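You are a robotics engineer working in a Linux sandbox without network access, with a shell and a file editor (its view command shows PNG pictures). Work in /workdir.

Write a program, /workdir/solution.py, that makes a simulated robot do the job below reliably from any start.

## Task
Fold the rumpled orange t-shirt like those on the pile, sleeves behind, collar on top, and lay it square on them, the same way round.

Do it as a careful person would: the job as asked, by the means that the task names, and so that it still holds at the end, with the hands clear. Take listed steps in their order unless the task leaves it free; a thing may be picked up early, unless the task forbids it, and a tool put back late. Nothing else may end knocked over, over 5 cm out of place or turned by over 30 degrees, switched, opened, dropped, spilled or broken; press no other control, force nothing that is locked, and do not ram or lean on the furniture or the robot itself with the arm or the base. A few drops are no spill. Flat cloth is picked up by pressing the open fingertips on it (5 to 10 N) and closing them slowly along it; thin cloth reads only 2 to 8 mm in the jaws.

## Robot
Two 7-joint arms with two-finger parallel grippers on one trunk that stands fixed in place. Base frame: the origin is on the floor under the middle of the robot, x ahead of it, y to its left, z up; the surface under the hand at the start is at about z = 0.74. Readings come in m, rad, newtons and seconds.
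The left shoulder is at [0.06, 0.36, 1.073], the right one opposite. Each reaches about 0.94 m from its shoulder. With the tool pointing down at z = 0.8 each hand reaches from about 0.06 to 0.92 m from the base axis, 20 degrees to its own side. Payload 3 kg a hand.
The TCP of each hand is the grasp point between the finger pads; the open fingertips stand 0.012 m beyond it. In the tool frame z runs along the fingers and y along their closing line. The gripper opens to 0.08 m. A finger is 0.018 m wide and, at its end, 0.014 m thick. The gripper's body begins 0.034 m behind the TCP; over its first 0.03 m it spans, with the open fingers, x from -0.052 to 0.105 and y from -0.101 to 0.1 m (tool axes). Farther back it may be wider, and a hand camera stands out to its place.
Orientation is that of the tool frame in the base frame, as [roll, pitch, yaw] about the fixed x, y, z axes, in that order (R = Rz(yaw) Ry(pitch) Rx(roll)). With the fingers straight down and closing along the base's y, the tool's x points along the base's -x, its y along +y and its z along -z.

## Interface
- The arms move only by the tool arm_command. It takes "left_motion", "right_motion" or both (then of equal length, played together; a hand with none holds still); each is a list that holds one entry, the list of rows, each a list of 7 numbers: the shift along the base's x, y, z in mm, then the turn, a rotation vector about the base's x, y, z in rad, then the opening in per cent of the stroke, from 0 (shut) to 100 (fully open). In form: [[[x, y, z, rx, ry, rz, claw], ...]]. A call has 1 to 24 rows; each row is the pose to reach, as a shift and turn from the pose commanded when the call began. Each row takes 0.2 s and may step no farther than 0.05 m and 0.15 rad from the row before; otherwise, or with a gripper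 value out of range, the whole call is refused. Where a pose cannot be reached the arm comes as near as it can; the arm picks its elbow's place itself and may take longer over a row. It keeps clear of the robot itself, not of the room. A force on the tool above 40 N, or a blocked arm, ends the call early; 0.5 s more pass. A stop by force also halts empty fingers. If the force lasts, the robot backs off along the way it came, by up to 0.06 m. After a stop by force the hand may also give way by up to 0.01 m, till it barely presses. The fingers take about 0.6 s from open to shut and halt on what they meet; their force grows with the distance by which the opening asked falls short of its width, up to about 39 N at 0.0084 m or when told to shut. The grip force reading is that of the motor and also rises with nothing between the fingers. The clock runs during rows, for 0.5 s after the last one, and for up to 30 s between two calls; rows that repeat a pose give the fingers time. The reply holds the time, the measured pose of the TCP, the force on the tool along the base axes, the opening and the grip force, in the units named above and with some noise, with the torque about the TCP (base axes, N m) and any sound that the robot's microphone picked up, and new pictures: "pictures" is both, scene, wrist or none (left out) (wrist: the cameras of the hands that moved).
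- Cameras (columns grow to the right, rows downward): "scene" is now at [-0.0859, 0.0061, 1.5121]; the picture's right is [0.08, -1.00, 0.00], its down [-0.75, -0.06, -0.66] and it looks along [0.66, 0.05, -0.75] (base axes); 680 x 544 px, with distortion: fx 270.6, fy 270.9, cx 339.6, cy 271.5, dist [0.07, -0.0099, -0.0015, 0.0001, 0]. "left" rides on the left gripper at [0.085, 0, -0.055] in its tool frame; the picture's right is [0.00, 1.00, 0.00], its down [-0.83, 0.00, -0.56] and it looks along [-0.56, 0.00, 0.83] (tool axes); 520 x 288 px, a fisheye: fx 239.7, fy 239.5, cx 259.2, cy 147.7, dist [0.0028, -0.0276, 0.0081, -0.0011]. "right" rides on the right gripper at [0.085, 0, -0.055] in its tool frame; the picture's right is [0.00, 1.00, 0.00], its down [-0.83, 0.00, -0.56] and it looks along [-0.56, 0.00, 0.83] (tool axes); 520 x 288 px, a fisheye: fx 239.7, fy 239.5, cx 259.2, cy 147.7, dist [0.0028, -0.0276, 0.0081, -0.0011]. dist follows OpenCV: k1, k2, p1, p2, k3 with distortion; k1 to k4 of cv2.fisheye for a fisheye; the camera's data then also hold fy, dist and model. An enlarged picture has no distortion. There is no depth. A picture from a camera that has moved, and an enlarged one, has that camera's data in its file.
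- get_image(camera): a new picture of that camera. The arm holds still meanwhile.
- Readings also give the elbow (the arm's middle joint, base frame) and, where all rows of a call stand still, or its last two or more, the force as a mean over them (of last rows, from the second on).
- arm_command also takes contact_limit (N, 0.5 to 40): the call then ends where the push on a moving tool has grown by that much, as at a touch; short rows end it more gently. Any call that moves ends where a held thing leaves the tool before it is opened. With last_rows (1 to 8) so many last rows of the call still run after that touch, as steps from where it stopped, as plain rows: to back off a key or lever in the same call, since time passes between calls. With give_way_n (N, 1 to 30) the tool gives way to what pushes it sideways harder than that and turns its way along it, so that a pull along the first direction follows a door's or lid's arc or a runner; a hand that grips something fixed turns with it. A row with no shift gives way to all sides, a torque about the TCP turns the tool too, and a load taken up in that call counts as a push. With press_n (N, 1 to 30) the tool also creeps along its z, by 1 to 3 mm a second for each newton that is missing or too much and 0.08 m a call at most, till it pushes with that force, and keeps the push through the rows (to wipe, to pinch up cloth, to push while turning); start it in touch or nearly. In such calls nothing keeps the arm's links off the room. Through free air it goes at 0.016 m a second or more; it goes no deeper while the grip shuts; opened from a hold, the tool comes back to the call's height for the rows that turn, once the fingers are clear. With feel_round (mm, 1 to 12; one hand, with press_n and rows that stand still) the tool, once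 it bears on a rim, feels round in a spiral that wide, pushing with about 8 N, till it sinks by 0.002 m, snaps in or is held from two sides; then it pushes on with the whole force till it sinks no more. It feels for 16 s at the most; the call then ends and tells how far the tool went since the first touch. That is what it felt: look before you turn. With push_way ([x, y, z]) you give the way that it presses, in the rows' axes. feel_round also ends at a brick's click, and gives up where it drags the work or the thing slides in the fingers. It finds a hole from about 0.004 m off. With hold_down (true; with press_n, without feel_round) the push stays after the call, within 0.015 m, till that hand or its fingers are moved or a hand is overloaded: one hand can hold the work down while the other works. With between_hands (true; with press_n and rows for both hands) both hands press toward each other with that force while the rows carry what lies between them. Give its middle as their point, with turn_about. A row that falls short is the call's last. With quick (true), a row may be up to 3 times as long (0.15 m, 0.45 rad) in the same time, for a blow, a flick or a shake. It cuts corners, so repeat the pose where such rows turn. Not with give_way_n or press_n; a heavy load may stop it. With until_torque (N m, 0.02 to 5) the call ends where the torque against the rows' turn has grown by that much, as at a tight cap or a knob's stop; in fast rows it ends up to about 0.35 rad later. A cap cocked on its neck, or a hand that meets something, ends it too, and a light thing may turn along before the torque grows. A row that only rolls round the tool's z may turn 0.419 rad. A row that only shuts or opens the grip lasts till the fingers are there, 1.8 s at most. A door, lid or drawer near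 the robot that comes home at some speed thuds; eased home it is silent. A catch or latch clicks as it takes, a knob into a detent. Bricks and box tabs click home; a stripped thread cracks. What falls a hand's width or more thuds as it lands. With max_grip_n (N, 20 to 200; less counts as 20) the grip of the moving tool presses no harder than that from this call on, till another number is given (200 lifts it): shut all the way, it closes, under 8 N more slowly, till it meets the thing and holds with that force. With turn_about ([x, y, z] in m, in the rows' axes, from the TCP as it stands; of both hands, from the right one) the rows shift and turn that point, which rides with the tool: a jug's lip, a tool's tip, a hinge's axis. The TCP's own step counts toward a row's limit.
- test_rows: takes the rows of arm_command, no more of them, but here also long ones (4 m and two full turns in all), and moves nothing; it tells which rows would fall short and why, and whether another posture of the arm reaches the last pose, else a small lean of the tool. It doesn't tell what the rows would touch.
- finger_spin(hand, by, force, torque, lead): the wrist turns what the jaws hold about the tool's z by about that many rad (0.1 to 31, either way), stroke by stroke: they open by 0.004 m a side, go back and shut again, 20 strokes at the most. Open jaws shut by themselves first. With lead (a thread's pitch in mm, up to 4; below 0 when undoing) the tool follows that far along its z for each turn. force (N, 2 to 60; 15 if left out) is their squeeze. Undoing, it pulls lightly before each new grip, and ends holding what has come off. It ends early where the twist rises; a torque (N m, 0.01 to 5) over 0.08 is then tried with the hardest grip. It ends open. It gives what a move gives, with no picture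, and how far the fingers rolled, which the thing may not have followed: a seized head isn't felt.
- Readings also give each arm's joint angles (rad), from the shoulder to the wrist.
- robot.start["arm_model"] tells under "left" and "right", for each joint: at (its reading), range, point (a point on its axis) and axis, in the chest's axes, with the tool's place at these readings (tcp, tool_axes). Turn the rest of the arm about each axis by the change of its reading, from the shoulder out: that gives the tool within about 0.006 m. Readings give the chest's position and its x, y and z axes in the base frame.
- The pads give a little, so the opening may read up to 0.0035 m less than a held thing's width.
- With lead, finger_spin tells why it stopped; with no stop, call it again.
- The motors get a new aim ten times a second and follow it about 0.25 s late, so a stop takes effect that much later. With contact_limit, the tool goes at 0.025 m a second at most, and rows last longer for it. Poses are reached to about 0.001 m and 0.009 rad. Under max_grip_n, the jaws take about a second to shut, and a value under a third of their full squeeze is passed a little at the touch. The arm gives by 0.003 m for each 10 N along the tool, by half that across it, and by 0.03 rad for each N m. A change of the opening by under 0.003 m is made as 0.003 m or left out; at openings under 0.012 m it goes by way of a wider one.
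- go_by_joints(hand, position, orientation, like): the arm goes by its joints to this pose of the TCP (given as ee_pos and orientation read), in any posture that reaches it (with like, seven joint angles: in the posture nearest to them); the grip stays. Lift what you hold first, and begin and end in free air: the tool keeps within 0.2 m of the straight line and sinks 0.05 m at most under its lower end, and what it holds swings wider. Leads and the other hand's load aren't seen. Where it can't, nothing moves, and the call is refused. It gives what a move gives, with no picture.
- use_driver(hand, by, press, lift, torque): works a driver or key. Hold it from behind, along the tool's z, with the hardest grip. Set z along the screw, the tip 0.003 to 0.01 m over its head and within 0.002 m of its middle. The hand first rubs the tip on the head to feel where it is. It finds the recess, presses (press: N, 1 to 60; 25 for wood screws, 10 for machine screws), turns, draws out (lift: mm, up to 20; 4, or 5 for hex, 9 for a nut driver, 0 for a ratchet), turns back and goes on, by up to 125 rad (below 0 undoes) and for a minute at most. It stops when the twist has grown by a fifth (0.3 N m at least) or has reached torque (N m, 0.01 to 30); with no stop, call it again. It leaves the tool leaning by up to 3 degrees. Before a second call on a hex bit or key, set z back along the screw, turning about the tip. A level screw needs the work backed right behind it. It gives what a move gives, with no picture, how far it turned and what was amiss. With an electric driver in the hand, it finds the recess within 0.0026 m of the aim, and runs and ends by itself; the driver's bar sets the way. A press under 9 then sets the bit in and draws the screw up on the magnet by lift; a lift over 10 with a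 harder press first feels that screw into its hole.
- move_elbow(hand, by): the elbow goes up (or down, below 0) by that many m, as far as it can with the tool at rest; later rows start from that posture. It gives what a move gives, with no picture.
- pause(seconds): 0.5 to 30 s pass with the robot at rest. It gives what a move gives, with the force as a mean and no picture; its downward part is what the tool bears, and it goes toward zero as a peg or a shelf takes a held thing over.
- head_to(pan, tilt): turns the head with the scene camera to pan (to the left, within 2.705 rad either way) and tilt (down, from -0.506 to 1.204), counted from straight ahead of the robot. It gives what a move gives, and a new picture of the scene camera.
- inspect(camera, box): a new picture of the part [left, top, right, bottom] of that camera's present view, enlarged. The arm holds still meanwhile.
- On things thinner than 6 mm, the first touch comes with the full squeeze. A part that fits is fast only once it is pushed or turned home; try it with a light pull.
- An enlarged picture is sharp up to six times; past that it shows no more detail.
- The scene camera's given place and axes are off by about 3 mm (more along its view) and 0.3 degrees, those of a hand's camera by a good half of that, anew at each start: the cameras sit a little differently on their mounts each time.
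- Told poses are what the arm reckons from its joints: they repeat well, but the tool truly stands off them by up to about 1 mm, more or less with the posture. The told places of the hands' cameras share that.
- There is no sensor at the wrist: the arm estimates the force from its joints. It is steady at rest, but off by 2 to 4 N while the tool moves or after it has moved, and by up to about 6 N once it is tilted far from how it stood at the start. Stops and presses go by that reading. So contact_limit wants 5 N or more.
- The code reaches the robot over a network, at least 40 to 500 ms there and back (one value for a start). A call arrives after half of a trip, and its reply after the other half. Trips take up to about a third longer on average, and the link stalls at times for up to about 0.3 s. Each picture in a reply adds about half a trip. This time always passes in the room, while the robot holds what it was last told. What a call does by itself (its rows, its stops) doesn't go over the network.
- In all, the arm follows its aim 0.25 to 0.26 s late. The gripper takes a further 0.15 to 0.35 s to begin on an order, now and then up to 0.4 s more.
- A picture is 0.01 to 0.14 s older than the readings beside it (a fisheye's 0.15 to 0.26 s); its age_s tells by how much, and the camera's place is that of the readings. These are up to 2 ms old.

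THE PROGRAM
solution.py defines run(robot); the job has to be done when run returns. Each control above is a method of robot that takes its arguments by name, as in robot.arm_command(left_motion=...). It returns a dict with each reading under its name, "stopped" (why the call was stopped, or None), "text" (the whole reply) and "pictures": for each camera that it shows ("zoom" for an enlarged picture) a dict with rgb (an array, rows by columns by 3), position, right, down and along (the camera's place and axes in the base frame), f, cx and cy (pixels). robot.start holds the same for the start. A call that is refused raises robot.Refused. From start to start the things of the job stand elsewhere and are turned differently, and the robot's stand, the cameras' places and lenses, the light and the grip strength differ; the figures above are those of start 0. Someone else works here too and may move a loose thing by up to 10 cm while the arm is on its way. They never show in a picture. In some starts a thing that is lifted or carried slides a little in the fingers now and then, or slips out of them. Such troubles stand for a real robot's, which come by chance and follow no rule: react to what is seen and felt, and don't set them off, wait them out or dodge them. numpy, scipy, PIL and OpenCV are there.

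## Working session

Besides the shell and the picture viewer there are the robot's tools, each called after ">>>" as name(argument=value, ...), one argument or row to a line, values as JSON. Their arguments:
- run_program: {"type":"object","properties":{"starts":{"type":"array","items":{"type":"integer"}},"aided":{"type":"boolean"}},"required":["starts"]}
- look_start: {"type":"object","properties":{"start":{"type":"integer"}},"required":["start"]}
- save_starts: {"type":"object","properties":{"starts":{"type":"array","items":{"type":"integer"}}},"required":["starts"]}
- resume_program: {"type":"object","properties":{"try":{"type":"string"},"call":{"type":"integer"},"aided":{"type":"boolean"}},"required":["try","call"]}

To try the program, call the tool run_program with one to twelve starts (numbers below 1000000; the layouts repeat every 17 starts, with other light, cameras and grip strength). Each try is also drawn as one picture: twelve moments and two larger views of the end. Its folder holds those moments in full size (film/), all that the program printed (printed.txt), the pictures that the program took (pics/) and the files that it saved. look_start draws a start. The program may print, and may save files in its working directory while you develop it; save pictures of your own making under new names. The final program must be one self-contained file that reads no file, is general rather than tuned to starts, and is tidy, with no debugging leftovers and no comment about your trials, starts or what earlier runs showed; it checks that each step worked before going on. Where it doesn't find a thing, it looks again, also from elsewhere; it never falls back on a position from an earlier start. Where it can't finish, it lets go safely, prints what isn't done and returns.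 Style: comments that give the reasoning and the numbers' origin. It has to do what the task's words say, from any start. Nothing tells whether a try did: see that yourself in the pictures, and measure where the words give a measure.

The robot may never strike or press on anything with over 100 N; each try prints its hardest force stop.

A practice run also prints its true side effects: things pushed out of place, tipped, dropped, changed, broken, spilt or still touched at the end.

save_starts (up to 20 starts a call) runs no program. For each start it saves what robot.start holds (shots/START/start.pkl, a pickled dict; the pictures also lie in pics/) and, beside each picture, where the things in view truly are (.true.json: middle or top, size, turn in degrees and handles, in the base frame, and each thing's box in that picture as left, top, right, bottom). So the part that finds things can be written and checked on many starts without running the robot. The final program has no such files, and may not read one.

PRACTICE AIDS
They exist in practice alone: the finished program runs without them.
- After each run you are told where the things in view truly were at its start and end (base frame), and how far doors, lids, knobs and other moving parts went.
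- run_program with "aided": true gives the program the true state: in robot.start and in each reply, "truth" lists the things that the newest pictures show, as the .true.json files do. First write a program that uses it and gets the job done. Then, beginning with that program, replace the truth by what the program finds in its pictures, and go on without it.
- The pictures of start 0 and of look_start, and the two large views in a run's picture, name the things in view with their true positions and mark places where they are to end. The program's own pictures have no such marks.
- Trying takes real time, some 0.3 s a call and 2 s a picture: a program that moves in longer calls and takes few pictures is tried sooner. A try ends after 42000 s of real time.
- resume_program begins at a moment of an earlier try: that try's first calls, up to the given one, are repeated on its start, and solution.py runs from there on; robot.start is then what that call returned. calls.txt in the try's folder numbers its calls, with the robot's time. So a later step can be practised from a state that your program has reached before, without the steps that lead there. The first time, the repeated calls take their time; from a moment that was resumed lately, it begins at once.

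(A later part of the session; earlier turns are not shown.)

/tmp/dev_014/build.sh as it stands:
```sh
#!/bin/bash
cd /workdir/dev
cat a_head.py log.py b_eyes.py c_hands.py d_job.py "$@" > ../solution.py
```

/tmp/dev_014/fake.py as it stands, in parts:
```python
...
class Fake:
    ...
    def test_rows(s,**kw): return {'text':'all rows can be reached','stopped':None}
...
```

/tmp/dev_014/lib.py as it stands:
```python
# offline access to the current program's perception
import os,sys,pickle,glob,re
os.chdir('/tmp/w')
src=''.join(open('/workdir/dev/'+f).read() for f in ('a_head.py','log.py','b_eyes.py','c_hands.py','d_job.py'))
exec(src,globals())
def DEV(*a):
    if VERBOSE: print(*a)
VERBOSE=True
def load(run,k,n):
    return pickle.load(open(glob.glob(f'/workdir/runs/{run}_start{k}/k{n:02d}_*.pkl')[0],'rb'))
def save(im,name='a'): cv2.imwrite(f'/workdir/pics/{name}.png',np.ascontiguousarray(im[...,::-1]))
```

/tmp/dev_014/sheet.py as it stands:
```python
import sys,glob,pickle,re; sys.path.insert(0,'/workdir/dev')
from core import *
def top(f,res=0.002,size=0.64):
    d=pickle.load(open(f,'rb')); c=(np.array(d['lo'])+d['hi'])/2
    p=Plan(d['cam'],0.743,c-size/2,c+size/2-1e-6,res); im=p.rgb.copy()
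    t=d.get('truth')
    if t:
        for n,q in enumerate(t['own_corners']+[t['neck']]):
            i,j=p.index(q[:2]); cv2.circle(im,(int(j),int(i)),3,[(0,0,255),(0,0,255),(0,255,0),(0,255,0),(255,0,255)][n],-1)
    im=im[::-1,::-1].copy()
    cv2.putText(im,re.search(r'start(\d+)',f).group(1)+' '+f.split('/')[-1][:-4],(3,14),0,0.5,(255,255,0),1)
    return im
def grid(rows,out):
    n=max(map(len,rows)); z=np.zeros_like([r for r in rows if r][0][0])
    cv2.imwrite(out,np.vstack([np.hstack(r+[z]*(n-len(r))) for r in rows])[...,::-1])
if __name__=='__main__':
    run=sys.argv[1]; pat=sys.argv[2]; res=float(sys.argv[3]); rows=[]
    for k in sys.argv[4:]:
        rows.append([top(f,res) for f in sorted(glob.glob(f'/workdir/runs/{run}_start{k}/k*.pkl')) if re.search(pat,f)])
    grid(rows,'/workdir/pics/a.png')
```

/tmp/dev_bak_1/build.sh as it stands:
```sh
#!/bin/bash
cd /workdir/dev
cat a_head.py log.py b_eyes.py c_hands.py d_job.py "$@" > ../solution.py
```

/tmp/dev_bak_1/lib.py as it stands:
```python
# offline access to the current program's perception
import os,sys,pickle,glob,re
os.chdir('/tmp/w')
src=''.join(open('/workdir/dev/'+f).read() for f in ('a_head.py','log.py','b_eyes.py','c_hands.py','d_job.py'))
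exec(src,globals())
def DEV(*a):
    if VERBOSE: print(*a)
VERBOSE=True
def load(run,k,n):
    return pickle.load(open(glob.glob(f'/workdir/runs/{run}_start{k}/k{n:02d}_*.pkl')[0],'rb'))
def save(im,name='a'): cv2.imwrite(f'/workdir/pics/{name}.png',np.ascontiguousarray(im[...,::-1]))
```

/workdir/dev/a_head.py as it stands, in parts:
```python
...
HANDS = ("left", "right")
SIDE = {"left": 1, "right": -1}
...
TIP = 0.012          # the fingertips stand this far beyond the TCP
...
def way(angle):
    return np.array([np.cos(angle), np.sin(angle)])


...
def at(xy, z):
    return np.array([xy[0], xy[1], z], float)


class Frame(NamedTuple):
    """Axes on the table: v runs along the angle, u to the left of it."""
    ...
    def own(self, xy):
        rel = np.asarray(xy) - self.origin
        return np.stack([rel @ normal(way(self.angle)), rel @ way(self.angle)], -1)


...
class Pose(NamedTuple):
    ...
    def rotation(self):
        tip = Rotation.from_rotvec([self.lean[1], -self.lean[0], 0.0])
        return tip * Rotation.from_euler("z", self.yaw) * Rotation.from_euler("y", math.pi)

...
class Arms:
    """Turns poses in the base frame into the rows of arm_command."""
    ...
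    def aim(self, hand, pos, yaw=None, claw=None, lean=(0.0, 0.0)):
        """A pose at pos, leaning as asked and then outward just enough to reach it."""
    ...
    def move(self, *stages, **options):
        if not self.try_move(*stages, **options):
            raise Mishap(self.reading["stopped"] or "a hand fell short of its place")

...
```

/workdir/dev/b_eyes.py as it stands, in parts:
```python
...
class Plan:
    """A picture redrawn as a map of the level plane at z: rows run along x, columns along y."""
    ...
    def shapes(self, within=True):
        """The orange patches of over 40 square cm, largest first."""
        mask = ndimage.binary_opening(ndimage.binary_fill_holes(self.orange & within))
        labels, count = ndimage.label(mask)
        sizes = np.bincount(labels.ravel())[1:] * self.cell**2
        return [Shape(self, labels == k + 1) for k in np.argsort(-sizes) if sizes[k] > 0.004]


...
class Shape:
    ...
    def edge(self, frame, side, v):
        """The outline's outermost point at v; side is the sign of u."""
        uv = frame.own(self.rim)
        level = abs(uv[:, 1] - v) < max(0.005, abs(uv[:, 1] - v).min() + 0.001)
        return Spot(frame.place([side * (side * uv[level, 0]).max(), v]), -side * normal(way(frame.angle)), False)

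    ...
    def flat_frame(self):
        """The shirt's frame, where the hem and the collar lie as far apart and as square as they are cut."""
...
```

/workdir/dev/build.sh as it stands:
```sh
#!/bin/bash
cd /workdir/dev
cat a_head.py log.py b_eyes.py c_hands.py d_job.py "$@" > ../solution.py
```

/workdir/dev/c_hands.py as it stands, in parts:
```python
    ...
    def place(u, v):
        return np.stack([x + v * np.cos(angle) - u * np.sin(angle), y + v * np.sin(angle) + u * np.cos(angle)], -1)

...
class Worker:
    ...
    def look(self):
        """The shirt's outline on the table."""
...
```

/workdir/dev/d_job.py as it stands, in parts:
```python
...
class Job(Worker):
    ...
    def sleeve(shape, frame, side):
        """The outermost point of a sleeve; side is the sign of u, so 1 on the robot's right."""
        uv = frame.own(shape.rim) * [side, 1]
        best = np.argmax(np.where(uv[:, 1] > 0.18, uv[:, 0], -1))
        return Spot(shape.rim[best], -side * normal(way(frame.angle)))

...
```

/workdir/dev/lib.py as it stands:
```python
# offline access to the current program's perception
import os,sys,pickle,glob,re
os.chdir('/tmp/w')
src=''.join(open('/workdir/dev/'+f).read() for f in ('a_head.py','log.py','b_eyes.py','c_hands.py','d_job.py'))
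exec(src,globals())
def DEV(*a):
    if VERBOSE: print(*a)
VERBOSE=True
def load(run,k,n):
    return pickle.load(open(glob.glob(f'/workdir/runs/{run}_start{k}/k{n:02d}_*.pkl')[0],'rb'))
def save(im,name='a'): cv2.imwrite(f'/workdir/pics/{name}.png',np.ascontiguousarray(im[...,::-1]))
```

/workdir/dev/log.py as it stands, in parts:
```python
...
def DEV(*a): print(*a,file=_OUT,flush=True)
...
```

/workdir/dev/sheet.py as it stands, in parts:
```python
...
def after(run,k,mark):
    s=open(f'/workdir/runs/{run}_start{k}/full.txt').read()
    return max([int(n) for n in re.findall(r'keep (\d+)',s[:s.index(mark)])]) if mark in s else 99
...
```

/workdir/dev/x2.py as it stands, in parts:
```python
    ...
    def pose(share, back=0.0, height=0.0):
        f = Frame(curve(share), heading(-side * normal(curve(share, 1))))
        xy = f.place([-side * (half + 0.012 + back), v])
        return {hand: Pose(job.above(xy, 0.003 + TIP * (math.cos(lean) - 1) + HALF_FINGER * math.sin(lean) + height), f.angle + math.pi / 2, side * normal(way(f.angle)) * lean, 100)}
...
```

```bash
cd /workdir/dev; python3 sheet.py 017 'look@FLAT' 0.0018,0.58 1 2 5 16; grep -h -E "^side|^half|^folded" ../runs/017_start{1,2,5,16,0,6}/full.txt | cut -c1-170
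```

```text
folded [ 0.41  -0.377] 33.3 [0.174 0.209] top 0.779 print [ 0.001 -0.055] fill 0.937 [([0.411, -0.374], -57.0, 0), ([0.406, -0.375], -59.0, 0)]
side -1 [0.079, 0.082, 0.082, 0.085, 0.086, 0.085, 0.087, 0.091, 0.093]
side 1 [0.096, 0.1, 0.106, 0.108, 0.11, 0.101, 0.086, 0.062, 0.045]
half [0.02 0.07] hem -0.012 0.279 fold 0.09
folded [ 0.409 -0.376] 33.2 [0.176 0.213] top 0.774 print [ 0.001 -0.055] fill 0.94 [([0.411, -0.374], -57.0, 0), ([0.406, -0.375], -59.0, 0)]
folded [0.528 0.032] -2.8 [0.185 0.205] top 0.77 print [ 0.003 -0.033] fill 0.805 [([0.411, -0.374], -57.0, 0), ([0.406, -0.375], -59.0, 0)]
folded [ 0.399 -0.385] 38.7 [0.197 0.212] top 0.802 print [-0.007 -0.038] fill 0.904 [([0.405, -0.402], -56.0, 0), ([0.406, -0.378], -60.0, 0)]
folded [ 0.581 -0.478] -30.1 [0.176 0.211] top 0.774 print [ 0.003 -0.056] fill 0.754 [([0.582, -0.482], -120.0, 0), ([0.58, -0.473], -123.0, 0)]
side -1 [0.094, 0.094, 0.098, 0.109, 0.098, 0.093, 0.083, 0.068, 0.062]
side 1 [0.083, 0.085, 0.089, 0.094, 0.095, 0.097, 0.094, 0.096, 0.097]
half [-0.016  0.053] hem -0.006 0.291 fold 0.102
folded [ 0.582 -0.478] -30.2 [0.176 0.21 ] top 0.776 print [ 0.002 -0.055] fill 0.756 [([0.582, -0.482], -120.0, 0), ([0.58, -0.473], -123.0, 0)]
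folded [ 0.531 -0.002] 7.4 [0.194 0.204] top 0.768 print [-0.01  -0.048] fill 0.844 [([0.582, -0.482], -120.0, 0), ([0.58, -0.473], -123.0, 0)]
folded [ 0.586 -0.492] -39.2 [0.2   0.205] top 0.812 print [-0.008 -0.043] fill 0.846 [([0.576, -0.511], -122.0, 0), ([0.579, -0.481], -123.0, 0)]
folded [ 0.585 -0.507] -21.8 [0.179 0.215] top 0.767 print [ 0.003 -0.056] fill 0.938 [([0.585, -0.509], -113.0, 0), ([0.583, -0.501], -115.0, 0)]
side -1 [0.086, 0.089, 0.098, 0.107, 0.116, 0.104, 0.083, 0.06, 0.043]
side 1 [0.087, 0.09, 0.093, 0.095, 0.095, 0.093, 0.091, 0.093, 0.095]
half [-0.022  0.077] hem 0.009 0.283 fold 0.095
folded [ 0.585 -0.507] -21.8 [0.177 0.213] top 0.77 print [ 0.003 -0.056] fill 0.937 [([0.585, -0.509], -113.0, 0), ([0.583, -0.501], -115.0, 0)]
folded [0.545 0.029] -2.9 [0.208 0.219] top 0.762 print [-0.007 -0.041] fill 0.812 [([0.585, -0.509], -113.0, 0), ([0.583, -0.501], -115.0, 0)]
folded [ 0.592 -0.527] -26.4 [0.244 0.215] top 0.8 print [ 0.017 -0.038] fill 0.795 [([0.583, -0.571], -109.0, 0), ([0.581, -0.537], -114.0, 0)]
folded [ 0.407 -0.427] -30.0 [0.179 0.215] top 0.774 print [ 0.003 -0.056] fill 0.939 [([0.411, -0.428], -121.0, 0), ([0.409, -0.42], -124.0, 0)]
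side -1 [0.084, 0.088, 0.102, 0.123, 0.118, 0.103, 0.085, 0.063, 0.043]
side 1 [0.089, 0.093, 0.095, 0.096, 0.105, 0.096, 0.079, 0.049, 0.03]
folded [ 0.525 -0.428] 32.3 [0.177 0.213] top 0.776 print [ 0.001 -0.055] fill 0.933 [([0.529, -0.428], -58.0, 0), ([0.525, -0.43], -61.0, 0)]
side -1 [0.087, 0.091, 0.091, 0.091, 0.092, 0.093, 0.098, 0.105, 0.108]
side 1 [0.084, 0.084, 0.086, 0.09, 0.093, 0.094, 0.092, 0.106, 0.102]
half [0.001 0.048] hem 0.001 0.273 fold 0.085
folded [ 0.525 -0.428] 32.3 [0.177 0.213] top 0.776 print [ 0.001 -0.055] fill 0.935 [([0.529, -0.428], -58.0, 0), ([0.525, -0.43], -61.0, 0)]
folded [ 0.507 -0.045] -93.3 [0.19  0.271] top 0.761 print [-0.03  -0.038] fill 0.84 [([0.529, -0.428], -58.0, 0), ([0.525, -0.43], -61.0, 0)]
folded [ 0.513 -0.443] 133.4 [0.23  0.202] top 0.805 print [ 0.021 -0.042] fill 0.876 [([0.533, -0.435], -49.0, 0), ([0.525, -0.432], -58.0, 0)]
folded [ 0.465 -0.197] -9.1 [0.177 0.211] top 0.772 print [ 0.001 -0.056] fill 0.935 [([0.465, -0.196], -99.0, 0), ([0.463, -0.198], -102.0, 0)]
side -1 [0.089, 0.092, 0.094, 0.095, 0.098, 0.098, 0.098, 0.104, 0.104]
side 1 [0.068, 0.071, 0.076, 0.083, 0.085, 0.085, 0.085, 0.088, 0.093]
half [0.006 0.039] hem 0.001 0.287 fold 0.099
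folded [ 0.464 -0.196] -8.9 [0.176 0.21 ] top 0.774 print [ 0.001 -0.055] fill 0.937 [([0.465, -0.196], -99.0, 0), ([0.463, -0.198], -102.0, 0)]
folded [0.515 0.136] -36.0 [0.183 0.204] top 0.763 print [-0.006 -0.054] fill 0.939 [([0.465, -0.196], -99.0, 0), ([0.463, -0.198], -102.0, 0)]
folded [ 0.466 -0.215] 2.8 [0.203 0.213] top 0.804 print [ 0.001 -0.06 ] fill 0.884 [([0.48, -0.241], -85.0, 0), ([0.464, -0.202], -101.0, 0)]
```

View /workdir/pics/a.png

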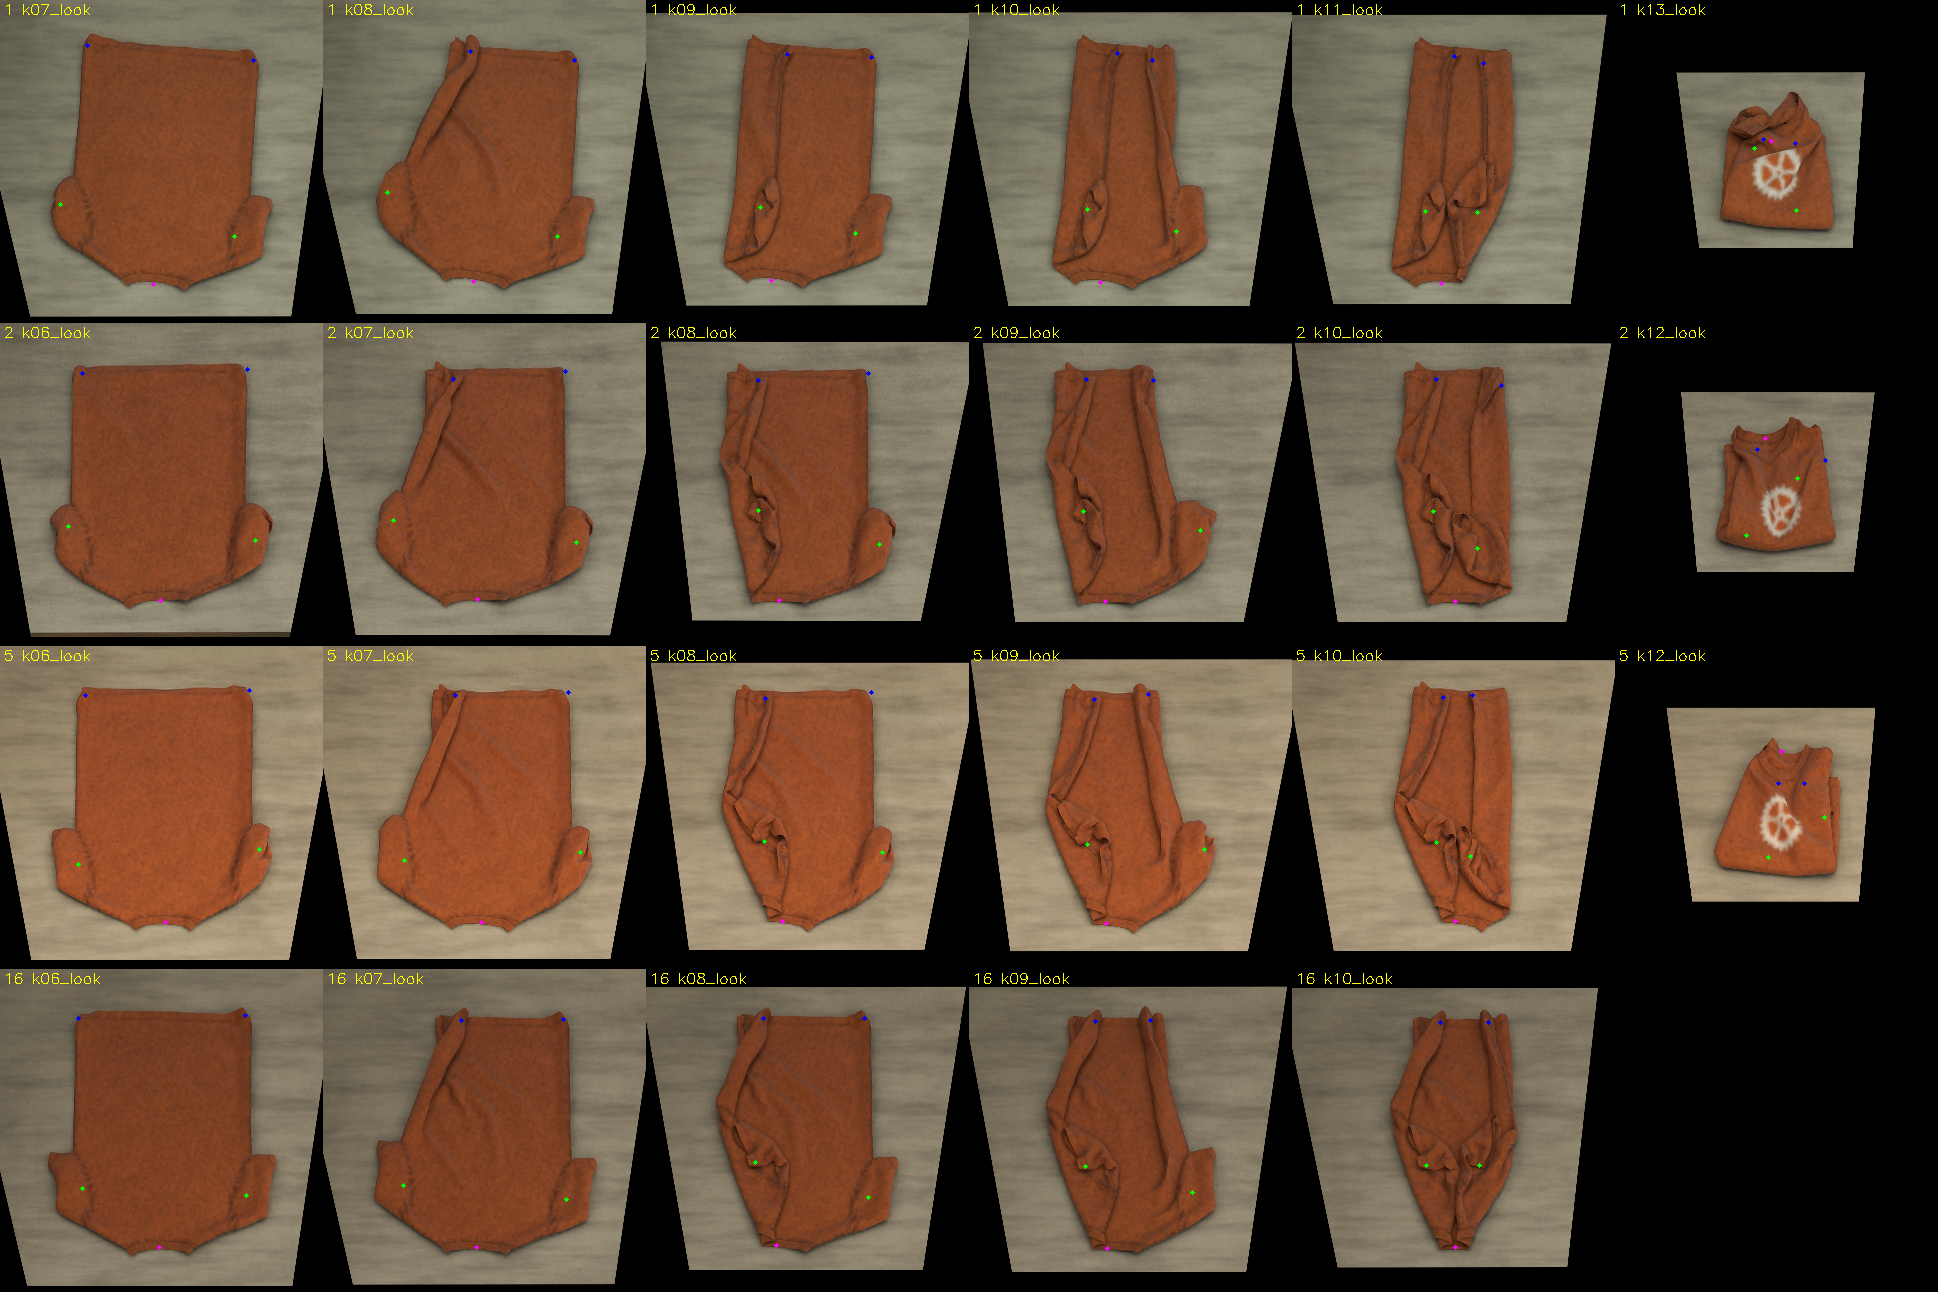

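```bash
cd /workdir/dev; cat > t4.py <<'EOF'
import sys; sys.path.insert(0,'/workdir/dev')
from sheet import *
import lib; lib.VERBOSE=False
def shp(f):
    d=pickle.load(open(f,'rb')); p=Plan(d['cam'],0.7433,d['lo'],d['hi']); return p.shapes()[0]
for k in (0,1,2,3,4,5,6,8,9,11,14,16):
    n0=after('017',k,'FLAT')
    fs=[f for f in sorted(glob.glob(f'/workdir/runs/017_start{k}/k*look.pkl')) if int(f.split('/')[-1][1:3])>=n0]
    S=[shp(f) for f in fs[:5]]; fr=S[0].flat_frame()
    for side,i in ((-1,1),(1,3)):
        a=fr.own(Job.sleeve(S[0],fr,side).xy); b=fr.own(Job.sleeve(S[i],fr,side).xy)
        prof=lambda s:[int(round(1000*abs(fr.own(s.edge(fr,side,v).xy)[0]))) for v in (.2,.225,.25,.275,.3,.325,.35)]
        print(k,side,'flat',np.abs(a).round(3),'pinch',np.abs(b).round(3),prof(S[0]),prof(S[i]),'->',[int(round(1000*abs(fr.own(S[4].edge(fr,side,v).xy)[0]))) for v in (.02,.1,.2,.3,.35,.385)])
EOF
python3 t4.py
```

```text
0 -1 flat [0.214 0.293] pinch [0.204 0.261] [160, 160, 188, 210, 212, 198, 192] [131, 183, 199, 199, 191, 187, 172] -> [87, 91, 92, 98, 105, 108]
0 1 flat [0.205 0.283] pinch [0.184 0.247] [157, 158, 175, 202, 192, 187, 182] [115, 125, 184, 174, 174, 173, 163] -> [84, 86, 93, 92, 106, 103]
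1 -1 flat [0.195 0.313] pinch [0.192 0.286] [159, 160, 175, 191, 194, 193, 183] [143, 170, 184, 192, 191, 184, 163] -> [80, 82, 85, 86, 91, 93]
1 1 flat [0.199 0.278] pinch [0.179 0.334] [157, 158, 158, 199, 191, 188, 189] [111, 119, 167, 167, 171, 177, 172] -> [96, 106, 110, 86, 62, 45]
2 -1 flat [0.193 0.281] pinch [0.185 0.312] [157, 157, 171, 193, 184, 185, 181] [134, 160, 177, 179, 184, 183, 164] -> [94, 98, 98, 82, 69, 62]
2 1 flat [0.205 0.283] pinch [0.196 0.257] [157, 157, 185, 205, 200, 195, 188] [115, 123, 195, 189, 185, 178, 165] -> [83, 89, 95, 94, 96, 97]
3 -1 flat [0.189 0.315] pinch [0.185 0.287] [153, 153, 175, 182, 188, 188, 175] [138, 166, 173, 183, 184, 176, 154] -> [73, 77, 85, 86, 89, 92]
3 1 flat [0.17 0.34] pinch [0.165 0.323] [155, 156, 157, 165, 164, 169, 169] [123, 132, 147, 152, 158, 165, 162] -> [87, 89, 88, 94, 87, 88]
4 -1 flat [0.191 0.315] pinch [0.189 0.289] [161, 162, 174, 189, 191, 190, 186] [134, 166, 182, 189, 188, 184, 172] -> [80, 85, 85, 85, 88, 89]
4 1 flat [0.202 0.311] pinch [0.198 0.288] [158, 159, 161, 195, 202, 202, 196] [140, 165, 176, 197, 198, 194, 184] -> [82, 84, 80, 90, 96, 97]
5 -1 flat [0.2   0.269] pinch [0.192 0.329] [157, 158, 188, 200, 197, 193, 190] [140, 173, 188, 188, 189, 192, 181] -> [86, 97, 116, 84, 59, 42]
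5 1 flat [0.195 0.299] pinch [0.189 0.278] [158, 160, 191, 190, 195, 188, 177] [123, 169, 178, 189, 185, 176, 155] -> [88, 93, 95, 91, 93, 95]
6 -1 flat [0.205 0.305] pinch [0.196 0.282] [159, 161, 162, 194, 205, 202, 192] [151, 159, 187, 196, 193, 186, 175] -> [89, 94, 98, 98, 103, 104]
6 1 flat [0.205 0.286] pinch [0.18  0.255] [159, 159, 158, 204, 195, 186, 184] [118, 126, 180, 172, 172, 173, 168] -> [68, 75, 85, 85, 88, 93]
8 -1 flat [0.203 0.277] pinch [0.187 0.246] [151, 152, 198, 203, 191, 186, 179] [123, 180, 187, 183, 181, 180, 175] -> [77, 80, 85, 91, 99, 107]
8 1 flat [0.198 0.269] pinch [0.179 0.247] [163, 164, 188, 196, 186, 179, 173] [135, 154, 179, 174, 172, 171, 165] -> [85, 91, 95, 97, 103, 104]
9 -1 flat [0.206 0.295] pinch [0.199 0.269] [159, 158, 158, 200, 206, 191, 182] [138, 144, 194, 198, 189, 184, 174] -> [88, 92, 92, 95, 103, 104]
9 1 flat [0.212 0.288] pinch [0.204 0.28 ] [161, 161, 162, 202, 208, 201, 193] [126, 134, 200, 204, 197, 187, 177] -> [84, 91, 95, 84, 85, 84]
11 -1 flat [0.218 0.294] pinch [0.204 0.307] [164, 164, 201, 214, 218, 209, 209] [130, 185, 201, 199, 204, 199, 169] -> [83, 91, 99, 90, 81, 73]
11 1 flat [0.207 0.284] pinch [0.185 0.261] [155, 155, 156, 206, 203, 190, 181] [115, 122, 182, 181, 176, 173, 172] -> [84, 89, 87, 87, 97, 103]
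14 -1 flat [0.215 0.289] pinch [0.196 0.259] [161, 162, 162, 214, 214, 201, 192] [140, 173, 194, 195, 191, 188, 173] -> [95, 97, 92, 97, 98, 100]
14 1 flat [0.189 0.28 ] pinch [0.175 0.288] [159, 159, 158, 189, 181, 182, 176] [112, 121, 162, 173, 174, 168, 159] -> [79, 86, 93, 86, 77, 71]
16 -1 flat [0.203 0.272] pinch [0.194 0.324] [158, 159, 159, 203, 193, 187, 188] [140, 189, 190, 186, 191, 194, 171] -> [84, 102, 118, 85, 63, 43]
16 1 flat [0.206 0.267] pinch [0.182 0.332] [159, 159, 196, 206, 198, 194, 193] [124, 176, 182, 178, 180, 182, 172] -> [89, 95, 105, 79, 49, 30]
```

```bash
cd /workdir/dev; python3 sheet.py 017 'look@FLAT' 0.0021,0.58 0 3 4 6 8 9 11 14 2>&1; grep -h "^[0-9]* {" ../runs/017_start{0,3,4,6,8,9,11,14}/full.txt
```

```text
0 {'lift': 0.24, 'land': 0.018, 'lean': 0.35, 'sweep': 0.03, 'past': 0.026, 'hem_v': 0.035, 'hem_line': 0.084, 'line': 0.09, 'spread': 0.0, 'high': 0.06}
3 {'lift': 0.24, 'land': 0.018, 'lean': 0.35, 'sweep': 0.03, 'past': 0.026, 'hem_v': 0.055, 'hem_line': 0.084, 'line': 0.09, 'spread': 0.004, 'high': 0.06}
4 {'lift': 0.24, 'land': 0.018, 'lean': 0.35, 'sweep': 0.03, 'past': 0.026, 'hem_v': 0.035, 'hem_line': 0.084, 'line': 0.09, 'spread': 0.0, 'high': 0.075}
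6 {'lift': 0.24, 'land': 0.018, 'lean': 0.35, 'sweep': 0.03, 'past': 0.026, 'hem_v': 0.055, 'hem_line': 0.084, 'line': 0.09, 'spread': 0.0, 'high': 0.06}
8 {'lift': 0.24, 'land': 0.018, 'lean': 0.35, 'sweep': 0.03, 'past': 0.026, 'hem_v': 0.035, 'hem_line': 0.084, 'line': 0.09, 'spread': 0.0, 'high': 0.09}
9 {'lift': 0.24, 'land': 0.018, 'lean': 0.35, 'sweep': 0.03, 'past': 0.026, 'hem_v': 0.035, 'hem_line': 0.084, 'line': 0.09, 'spread': 0.004, 'high': 0.06}
11 {'lift': 0.24, 'land': 0.018, 'lean': 0.35, 'sweep': 0.03, 'past': 0.026, 'hem_v': 0.055, 'hem_line': 0.084, 'line': 0.09, 'spread': 0.004, 'high': 0.09}
14 {'lift': 0.24, 'land': 0.018, 'lean': 0.35, 'sweep': 0.03, 'past': 0.026, 'hem_v': 0.055, 'hem_line': 0.084, 'line': 0.09, 'spread': 0.0, 'high': 0.09}
```

View /workdir/pics/a.png

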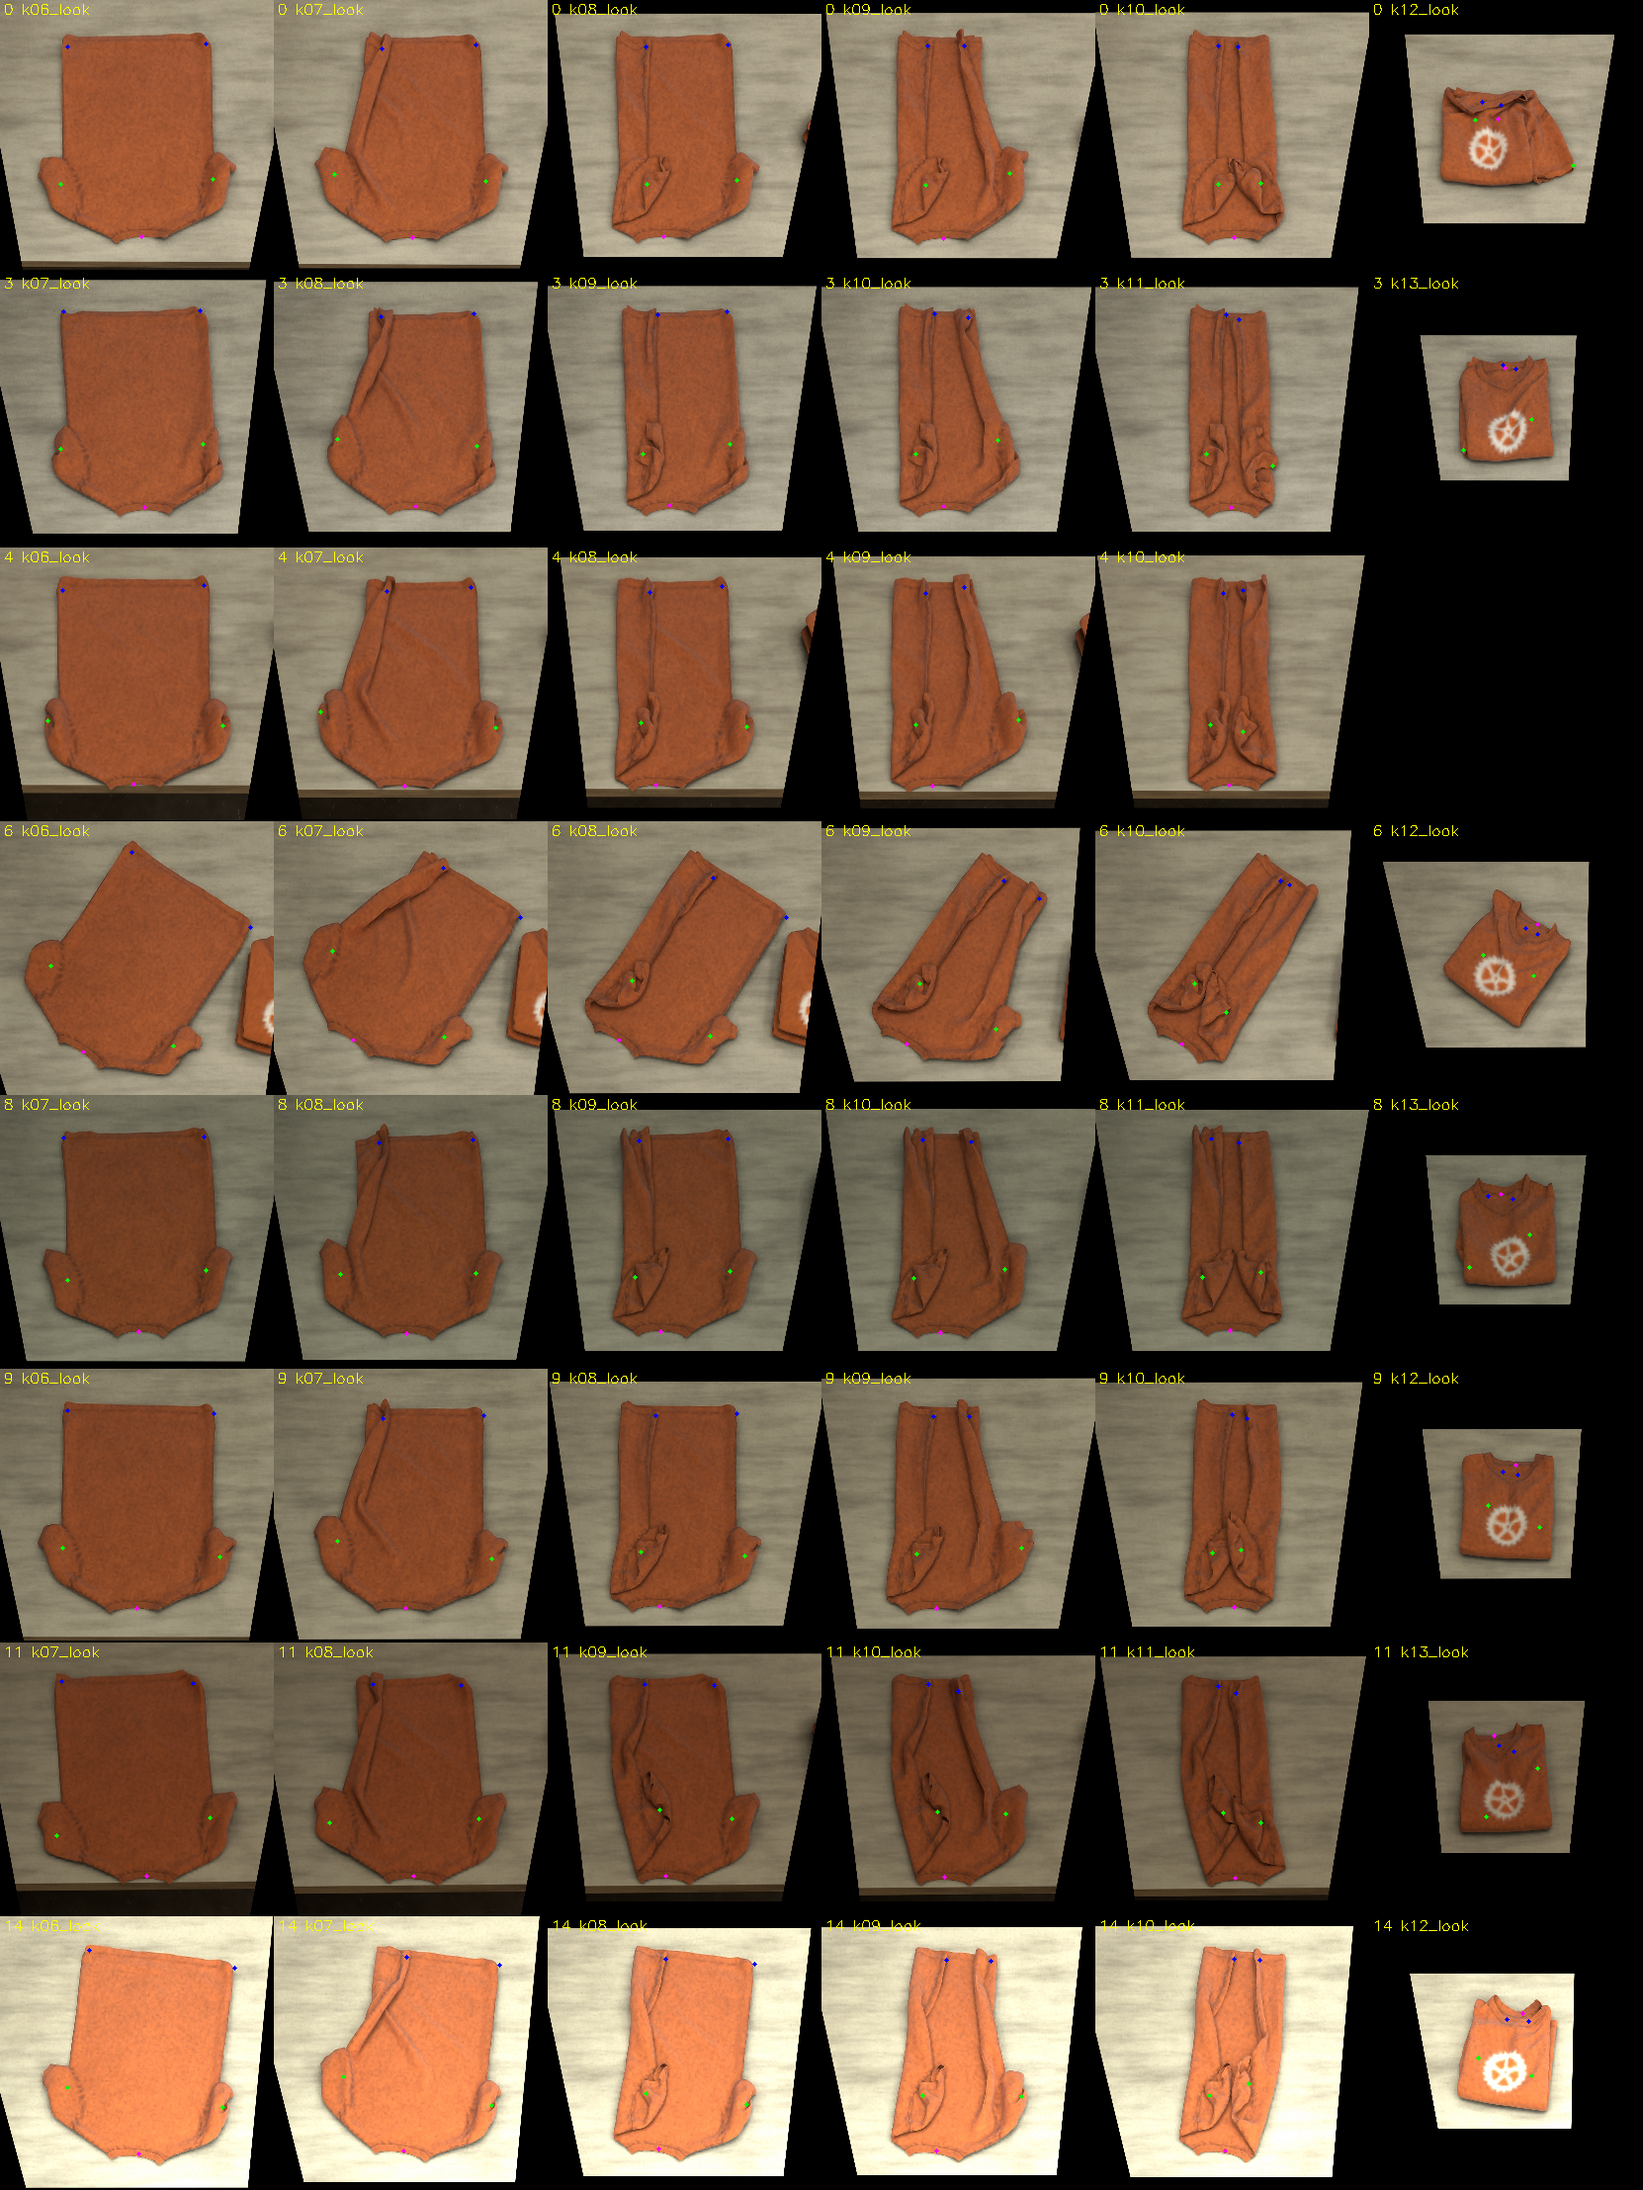

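```bash
cd /workdir/dev; grep -l "PILE MOVED" ../runs/*/full.txt; grep -h "text" ../runs/022_start6/full.txt | cut -c1-400; cat > p5.py <<'EOF'


def run(robot):
    arms = Arms(robot)
    top = 0.74

    def line(f, v, height, splay):
        out = {}
        for h, s in zip(HANDS, splay):
            yaw = f.angle - SIDE[h] * math.pi / 2
            out[h] = arms.aim(h, at(f.place([SIDE[h] * 0.066, v]), top + TIP + height), yaw, 50, lean=way(yaw) * s)
        return out

    def test(stages):
        rows = {h + "_motion": [[[*map(float, (st[h].pos - arms.pose[h].pos) * 1000), *map(float, (st[h].rotation() * arms.pose[h].rotation().inv()).as_rotvec()), 50] for st in stages]] for h in HANDS}
        return robot.test_rows(**rows)["text"]
    pk = Frame(np.array([0.53, 0.05]), 0.0)
    arms.move({h: arms.aim(h, [0.55, SIDE[h] * 0.3, 1.1], -SIDE[h] * math.pi / 2, 50) for h in HANDS})
    res = {}
    for splay in ((0.22, 0.1), (0.35, 0.3)):
        arms.move(line(pk, -0.03, 0.27, splay))
        t0 = time.time()
        for a in (-0.6, -0.3, 0.0, 0.3, 0.6):
            for x in (0.38, 0.42, 0.46, 0.5, 0.56, 0.62):
                for y in (-0.4, -0.33, -0.26, -0.2, -0.14):
                    f = Frame(np.array([x, y]), a)
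                    st = [line(f, v, h, splay) for v, h in ((-0.105, 0.26), (-0.105, 0.235), (-0.03, 0.165), (0.045, 0.1), (0.085, 0.058))]
                    r = test(st); res[splay, a, x, y] = r
                    DEV(splay, a, x, y, round(max(np.linalg.norm(s["left"].lean) for s in st), 2), r.replace("\n", " / ")[:330])
        DEV("took", time.time() - t0)
    pickle.dump(res, open("res.pkl", "wb"))
EOF
./build.sh p5.py
```

```text
{'stopped': None, 'text': 'every row is in reach', 'every row is in reach': '', 'pictures': {}}
{'stopped': None, 'text': 'left hand would fall short: row 1, 2 (row 1: the arm is stretched; short by 0.177 m and 0.105 rad; no clear posture reaches the last pose from here)\nright hand would fall short: row 1, 2 (row 1: the arm is stretched; short by 0.083 m and 0.07 rad; no clear posture reaches the last pose from here)', 'left hand would fall short': 'row 1, 2 (row 1: the arm is stretched; sh
```

>>> run_program(
  starts=[1],
  aided=true,
)

```text
start 1: the program ran to its end; ended at 26 s after 303 calls; force stops 0; side effects: none; picture: runs/023_start1/film.png
truly, at the start (base frame, m): orange t-shirt middle [0.414, 0.098, 0.768], its own corners (two of the hem, then the upper outer ends) [[0.387, 0.038, 0.742], [0.478, 0.054, 0.742], [0.509, 0.081, 0.741], [0.326, 0.065, 0.741]], the middle of its top edge [0.447, 0.194, 0.742], 21% lying open; folded orange t-shirt middle [0.411, -0.374, 0.771], turned -57.0 degrees; folded orange t-shirt middle [0.406, -0.375, 0.75], turned -59.0 degrees
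truly, at the end (base frame, m): orange t-shirt middle [0.414, 0.098, 0.768], its own corners (two of the hem, then the upper outer ends) [[0.387, 0.038, 0.742], [0.478, 0.054, 0.742], [0.509, 0.081, 0.741], [0.326, 0.065, 0.741]], the middle of its top edge [0.447, 0.194, 0.742], 21% lying open; folded orange t-shirt middle [0.411, -0.374, 0.771], turned -57.0 degrees
```

```bash
cd /workdir/dev; python3 - <<'EOF'
import pickle,re,collections
r=pickle.load(open('/workdir/runs/023_start1/res.pkl','rb'))
why=collections.Counter()
def code(t):
    if t.startswith('every'): return '.'
    s=''
    for l in t.split('\n'):
        m=re.match(r'(left|right) hand would fall short: row ([\d, ]+) \(row \d+: ([^;]*); short by ([\d.]+)',l)
        if m: s+=m[1][0].upper()+m[2].replace(', ','')+':'+str(int(float(m[4])*1000)); why[m[1],m[3]]+=1
        else: why[l[:80]]+=1; s+='?'
    return s
for sp in ((0.22,0.1),(0.35,0.3)):
  for a in (-0.6,-0.3,0.0,0.3,0.6):
    print(sp,a)
    for x in (0.38,0.42,0.46,0.5,0.56,0.62):
        print('  ',x,' '.join(f'{code(r[sp,a,x,y]):>18}' for y in (-0.4,-0.33,-0.26,-0.2,-0.14)))
print(why)
EOF
grep took ../runs/023_start1/full.txt
```

```text
(0.22, 0.1) -0.6
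   0.38       L1:34R123:35      L1:10R1234:21           R2345:24         L4:39R4:39                  .
   0.42              R3:31        L4:39R34:68             L45:73                  .                  .
   0.46               L5:6                  .                  .                  .                  .
   0.5              L5:35                  .                  .                  .                  .
   0.56             L45:14              L5:11                  .                  .                  .
   0.62             L45:56              L5:60               L5:5                  .                  .
(0.22, 0.1) -0.3
   0.38            R2345:9       L1:13R123:13            R1234:7         L5:59R5:48                  .
   0.42                  .                  .              L5:40                  .                  .
   0.46                  .                  .                  .                  .                  .
   0.5                  .                  .                  .                  .                  .
   0.56              L5:48                  .                  .                  .                  .
   0.62             L45:33              L5:32                  .                  .                  .
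(0.22, 0.1) 0.0
   0.38                  .           R345:101            R2345:9             R35:61                  .
   0.42              L4:14              L5:40                  .                  .                  .
   0.46                  .                  .                  .                  .                  .
   0.5                  .                  .                  .                  .                  .
   0.56               L5:7                  .                  .                  .                  .
   0.62              L45:7                  .                  .                  .                  .
(0.22, 0.1) 0.3
   0.38            L123:26              L4:26                  .                  .                  .
   0.42            L123:25              L4:64              L5:40                  .                  .
   0.46              L1:25                  .                  .                  .                  .
   0.5             L12:28              L3:13                  .                  .                  .
   0.56              L2:14              L3:81                  .                  .                  .
   0.62              L5:27              L2:14                  .                  .                  .
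(0.22, 0.1) 0.6
   0.38            L12:136             L12:84              L1:24              L4:26                  .
   0.42            L12:154             L12:88              L1:27              L4:64                  .
   0.46            L12:140             L12:99              L1:37              L3:47                  .
   0.5              L1:38            L12:108             L12:57              L12:3                  .
   0.56                  .            L12:127             L12:74              L1:25                  .
   0.62                  .             L12:84             L12:74              L1:36                  .
(0.35, 0.3) -0.6
   0.38      L1:33R1234:75          R12345:63          R12345:45          R12345:19                  .
   0.42             R23:17           R1234:11            R1235:6                  .                  .
   0.46               L5:7                  .                  .                  .                  .
   0.5              L5:35                  .                  .                  .                  .
   0.56             L45:14              L5:11                  .                  .                  .
   0.62             L45:56              L5:60               L5:5                  .                  .
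(0.35, 0.3) -0.3
   0.38             R23:21       L1:23R123:37           R1234:31            R123:17             R23:10
   0.42                  .                  .                  .                  .                  .
   0.46                  .                  .                  .                  .                  .
   0.5                  .                  .                  .                  .                  .
   0.56              L5:48                  .                  .                  .                  .
   0.62             L45:33              L5:32                  .                  .                  .
(0.35, 0.3) 0.0
   0.38                  .                  .             R23:19              R2:14                  .
   0.42                  .                  .                  .                  .                  .
   0.46                  .                  .                  .                  .                  .
   0.5                  .                  .                  .                  .                  .
   0.56               L5:8                  .                  .                  .                  .
   0.62              L45:7                  .                  .                  .                  .
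(0.35, 0.3) 0.3
   0.38                  .                  .                  .                  .                  .
   0.42                  .                  .                  .                  .                  .
   0.46                  .                  .                  .                  .                  .
   0.5                  .                  .                  .                  .                  .
   0.56                  .                  .                  .                  .                  .
   0.62              L5:27                  .                  .                  .                  .
(0.35, 0.3) 0.6
   0.38                  .                  .                  .                  .                  .
   0.42                  .                  .                  .                  .                  .
   0.46                  .                  .                  .                  .                  .
   0.5                  .                  .                  .                  .                  .
   0.56                  .                  .                  .                  .                  .
   0.62                  .                  .                  .                  .                  .
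Counter({('left', 'the arm would meet the other arm'): 44, ('left', 'the arm is stretched'): 25, ('right', 'joint 2, 4 at its end (1 is at the shoulder)'): 12, ('right', "the arm would meet the robot's body"): 9, ('right', 'the arm would meet the other arm'): 6, ('left', 'joint 2 at its end (1 is at the shoulder)'): 1, ('left', 'joint 1, 2 at its end (1 is at the shoulder)'): 1})
took 163.93125247955322
took 97.68962359428406
```

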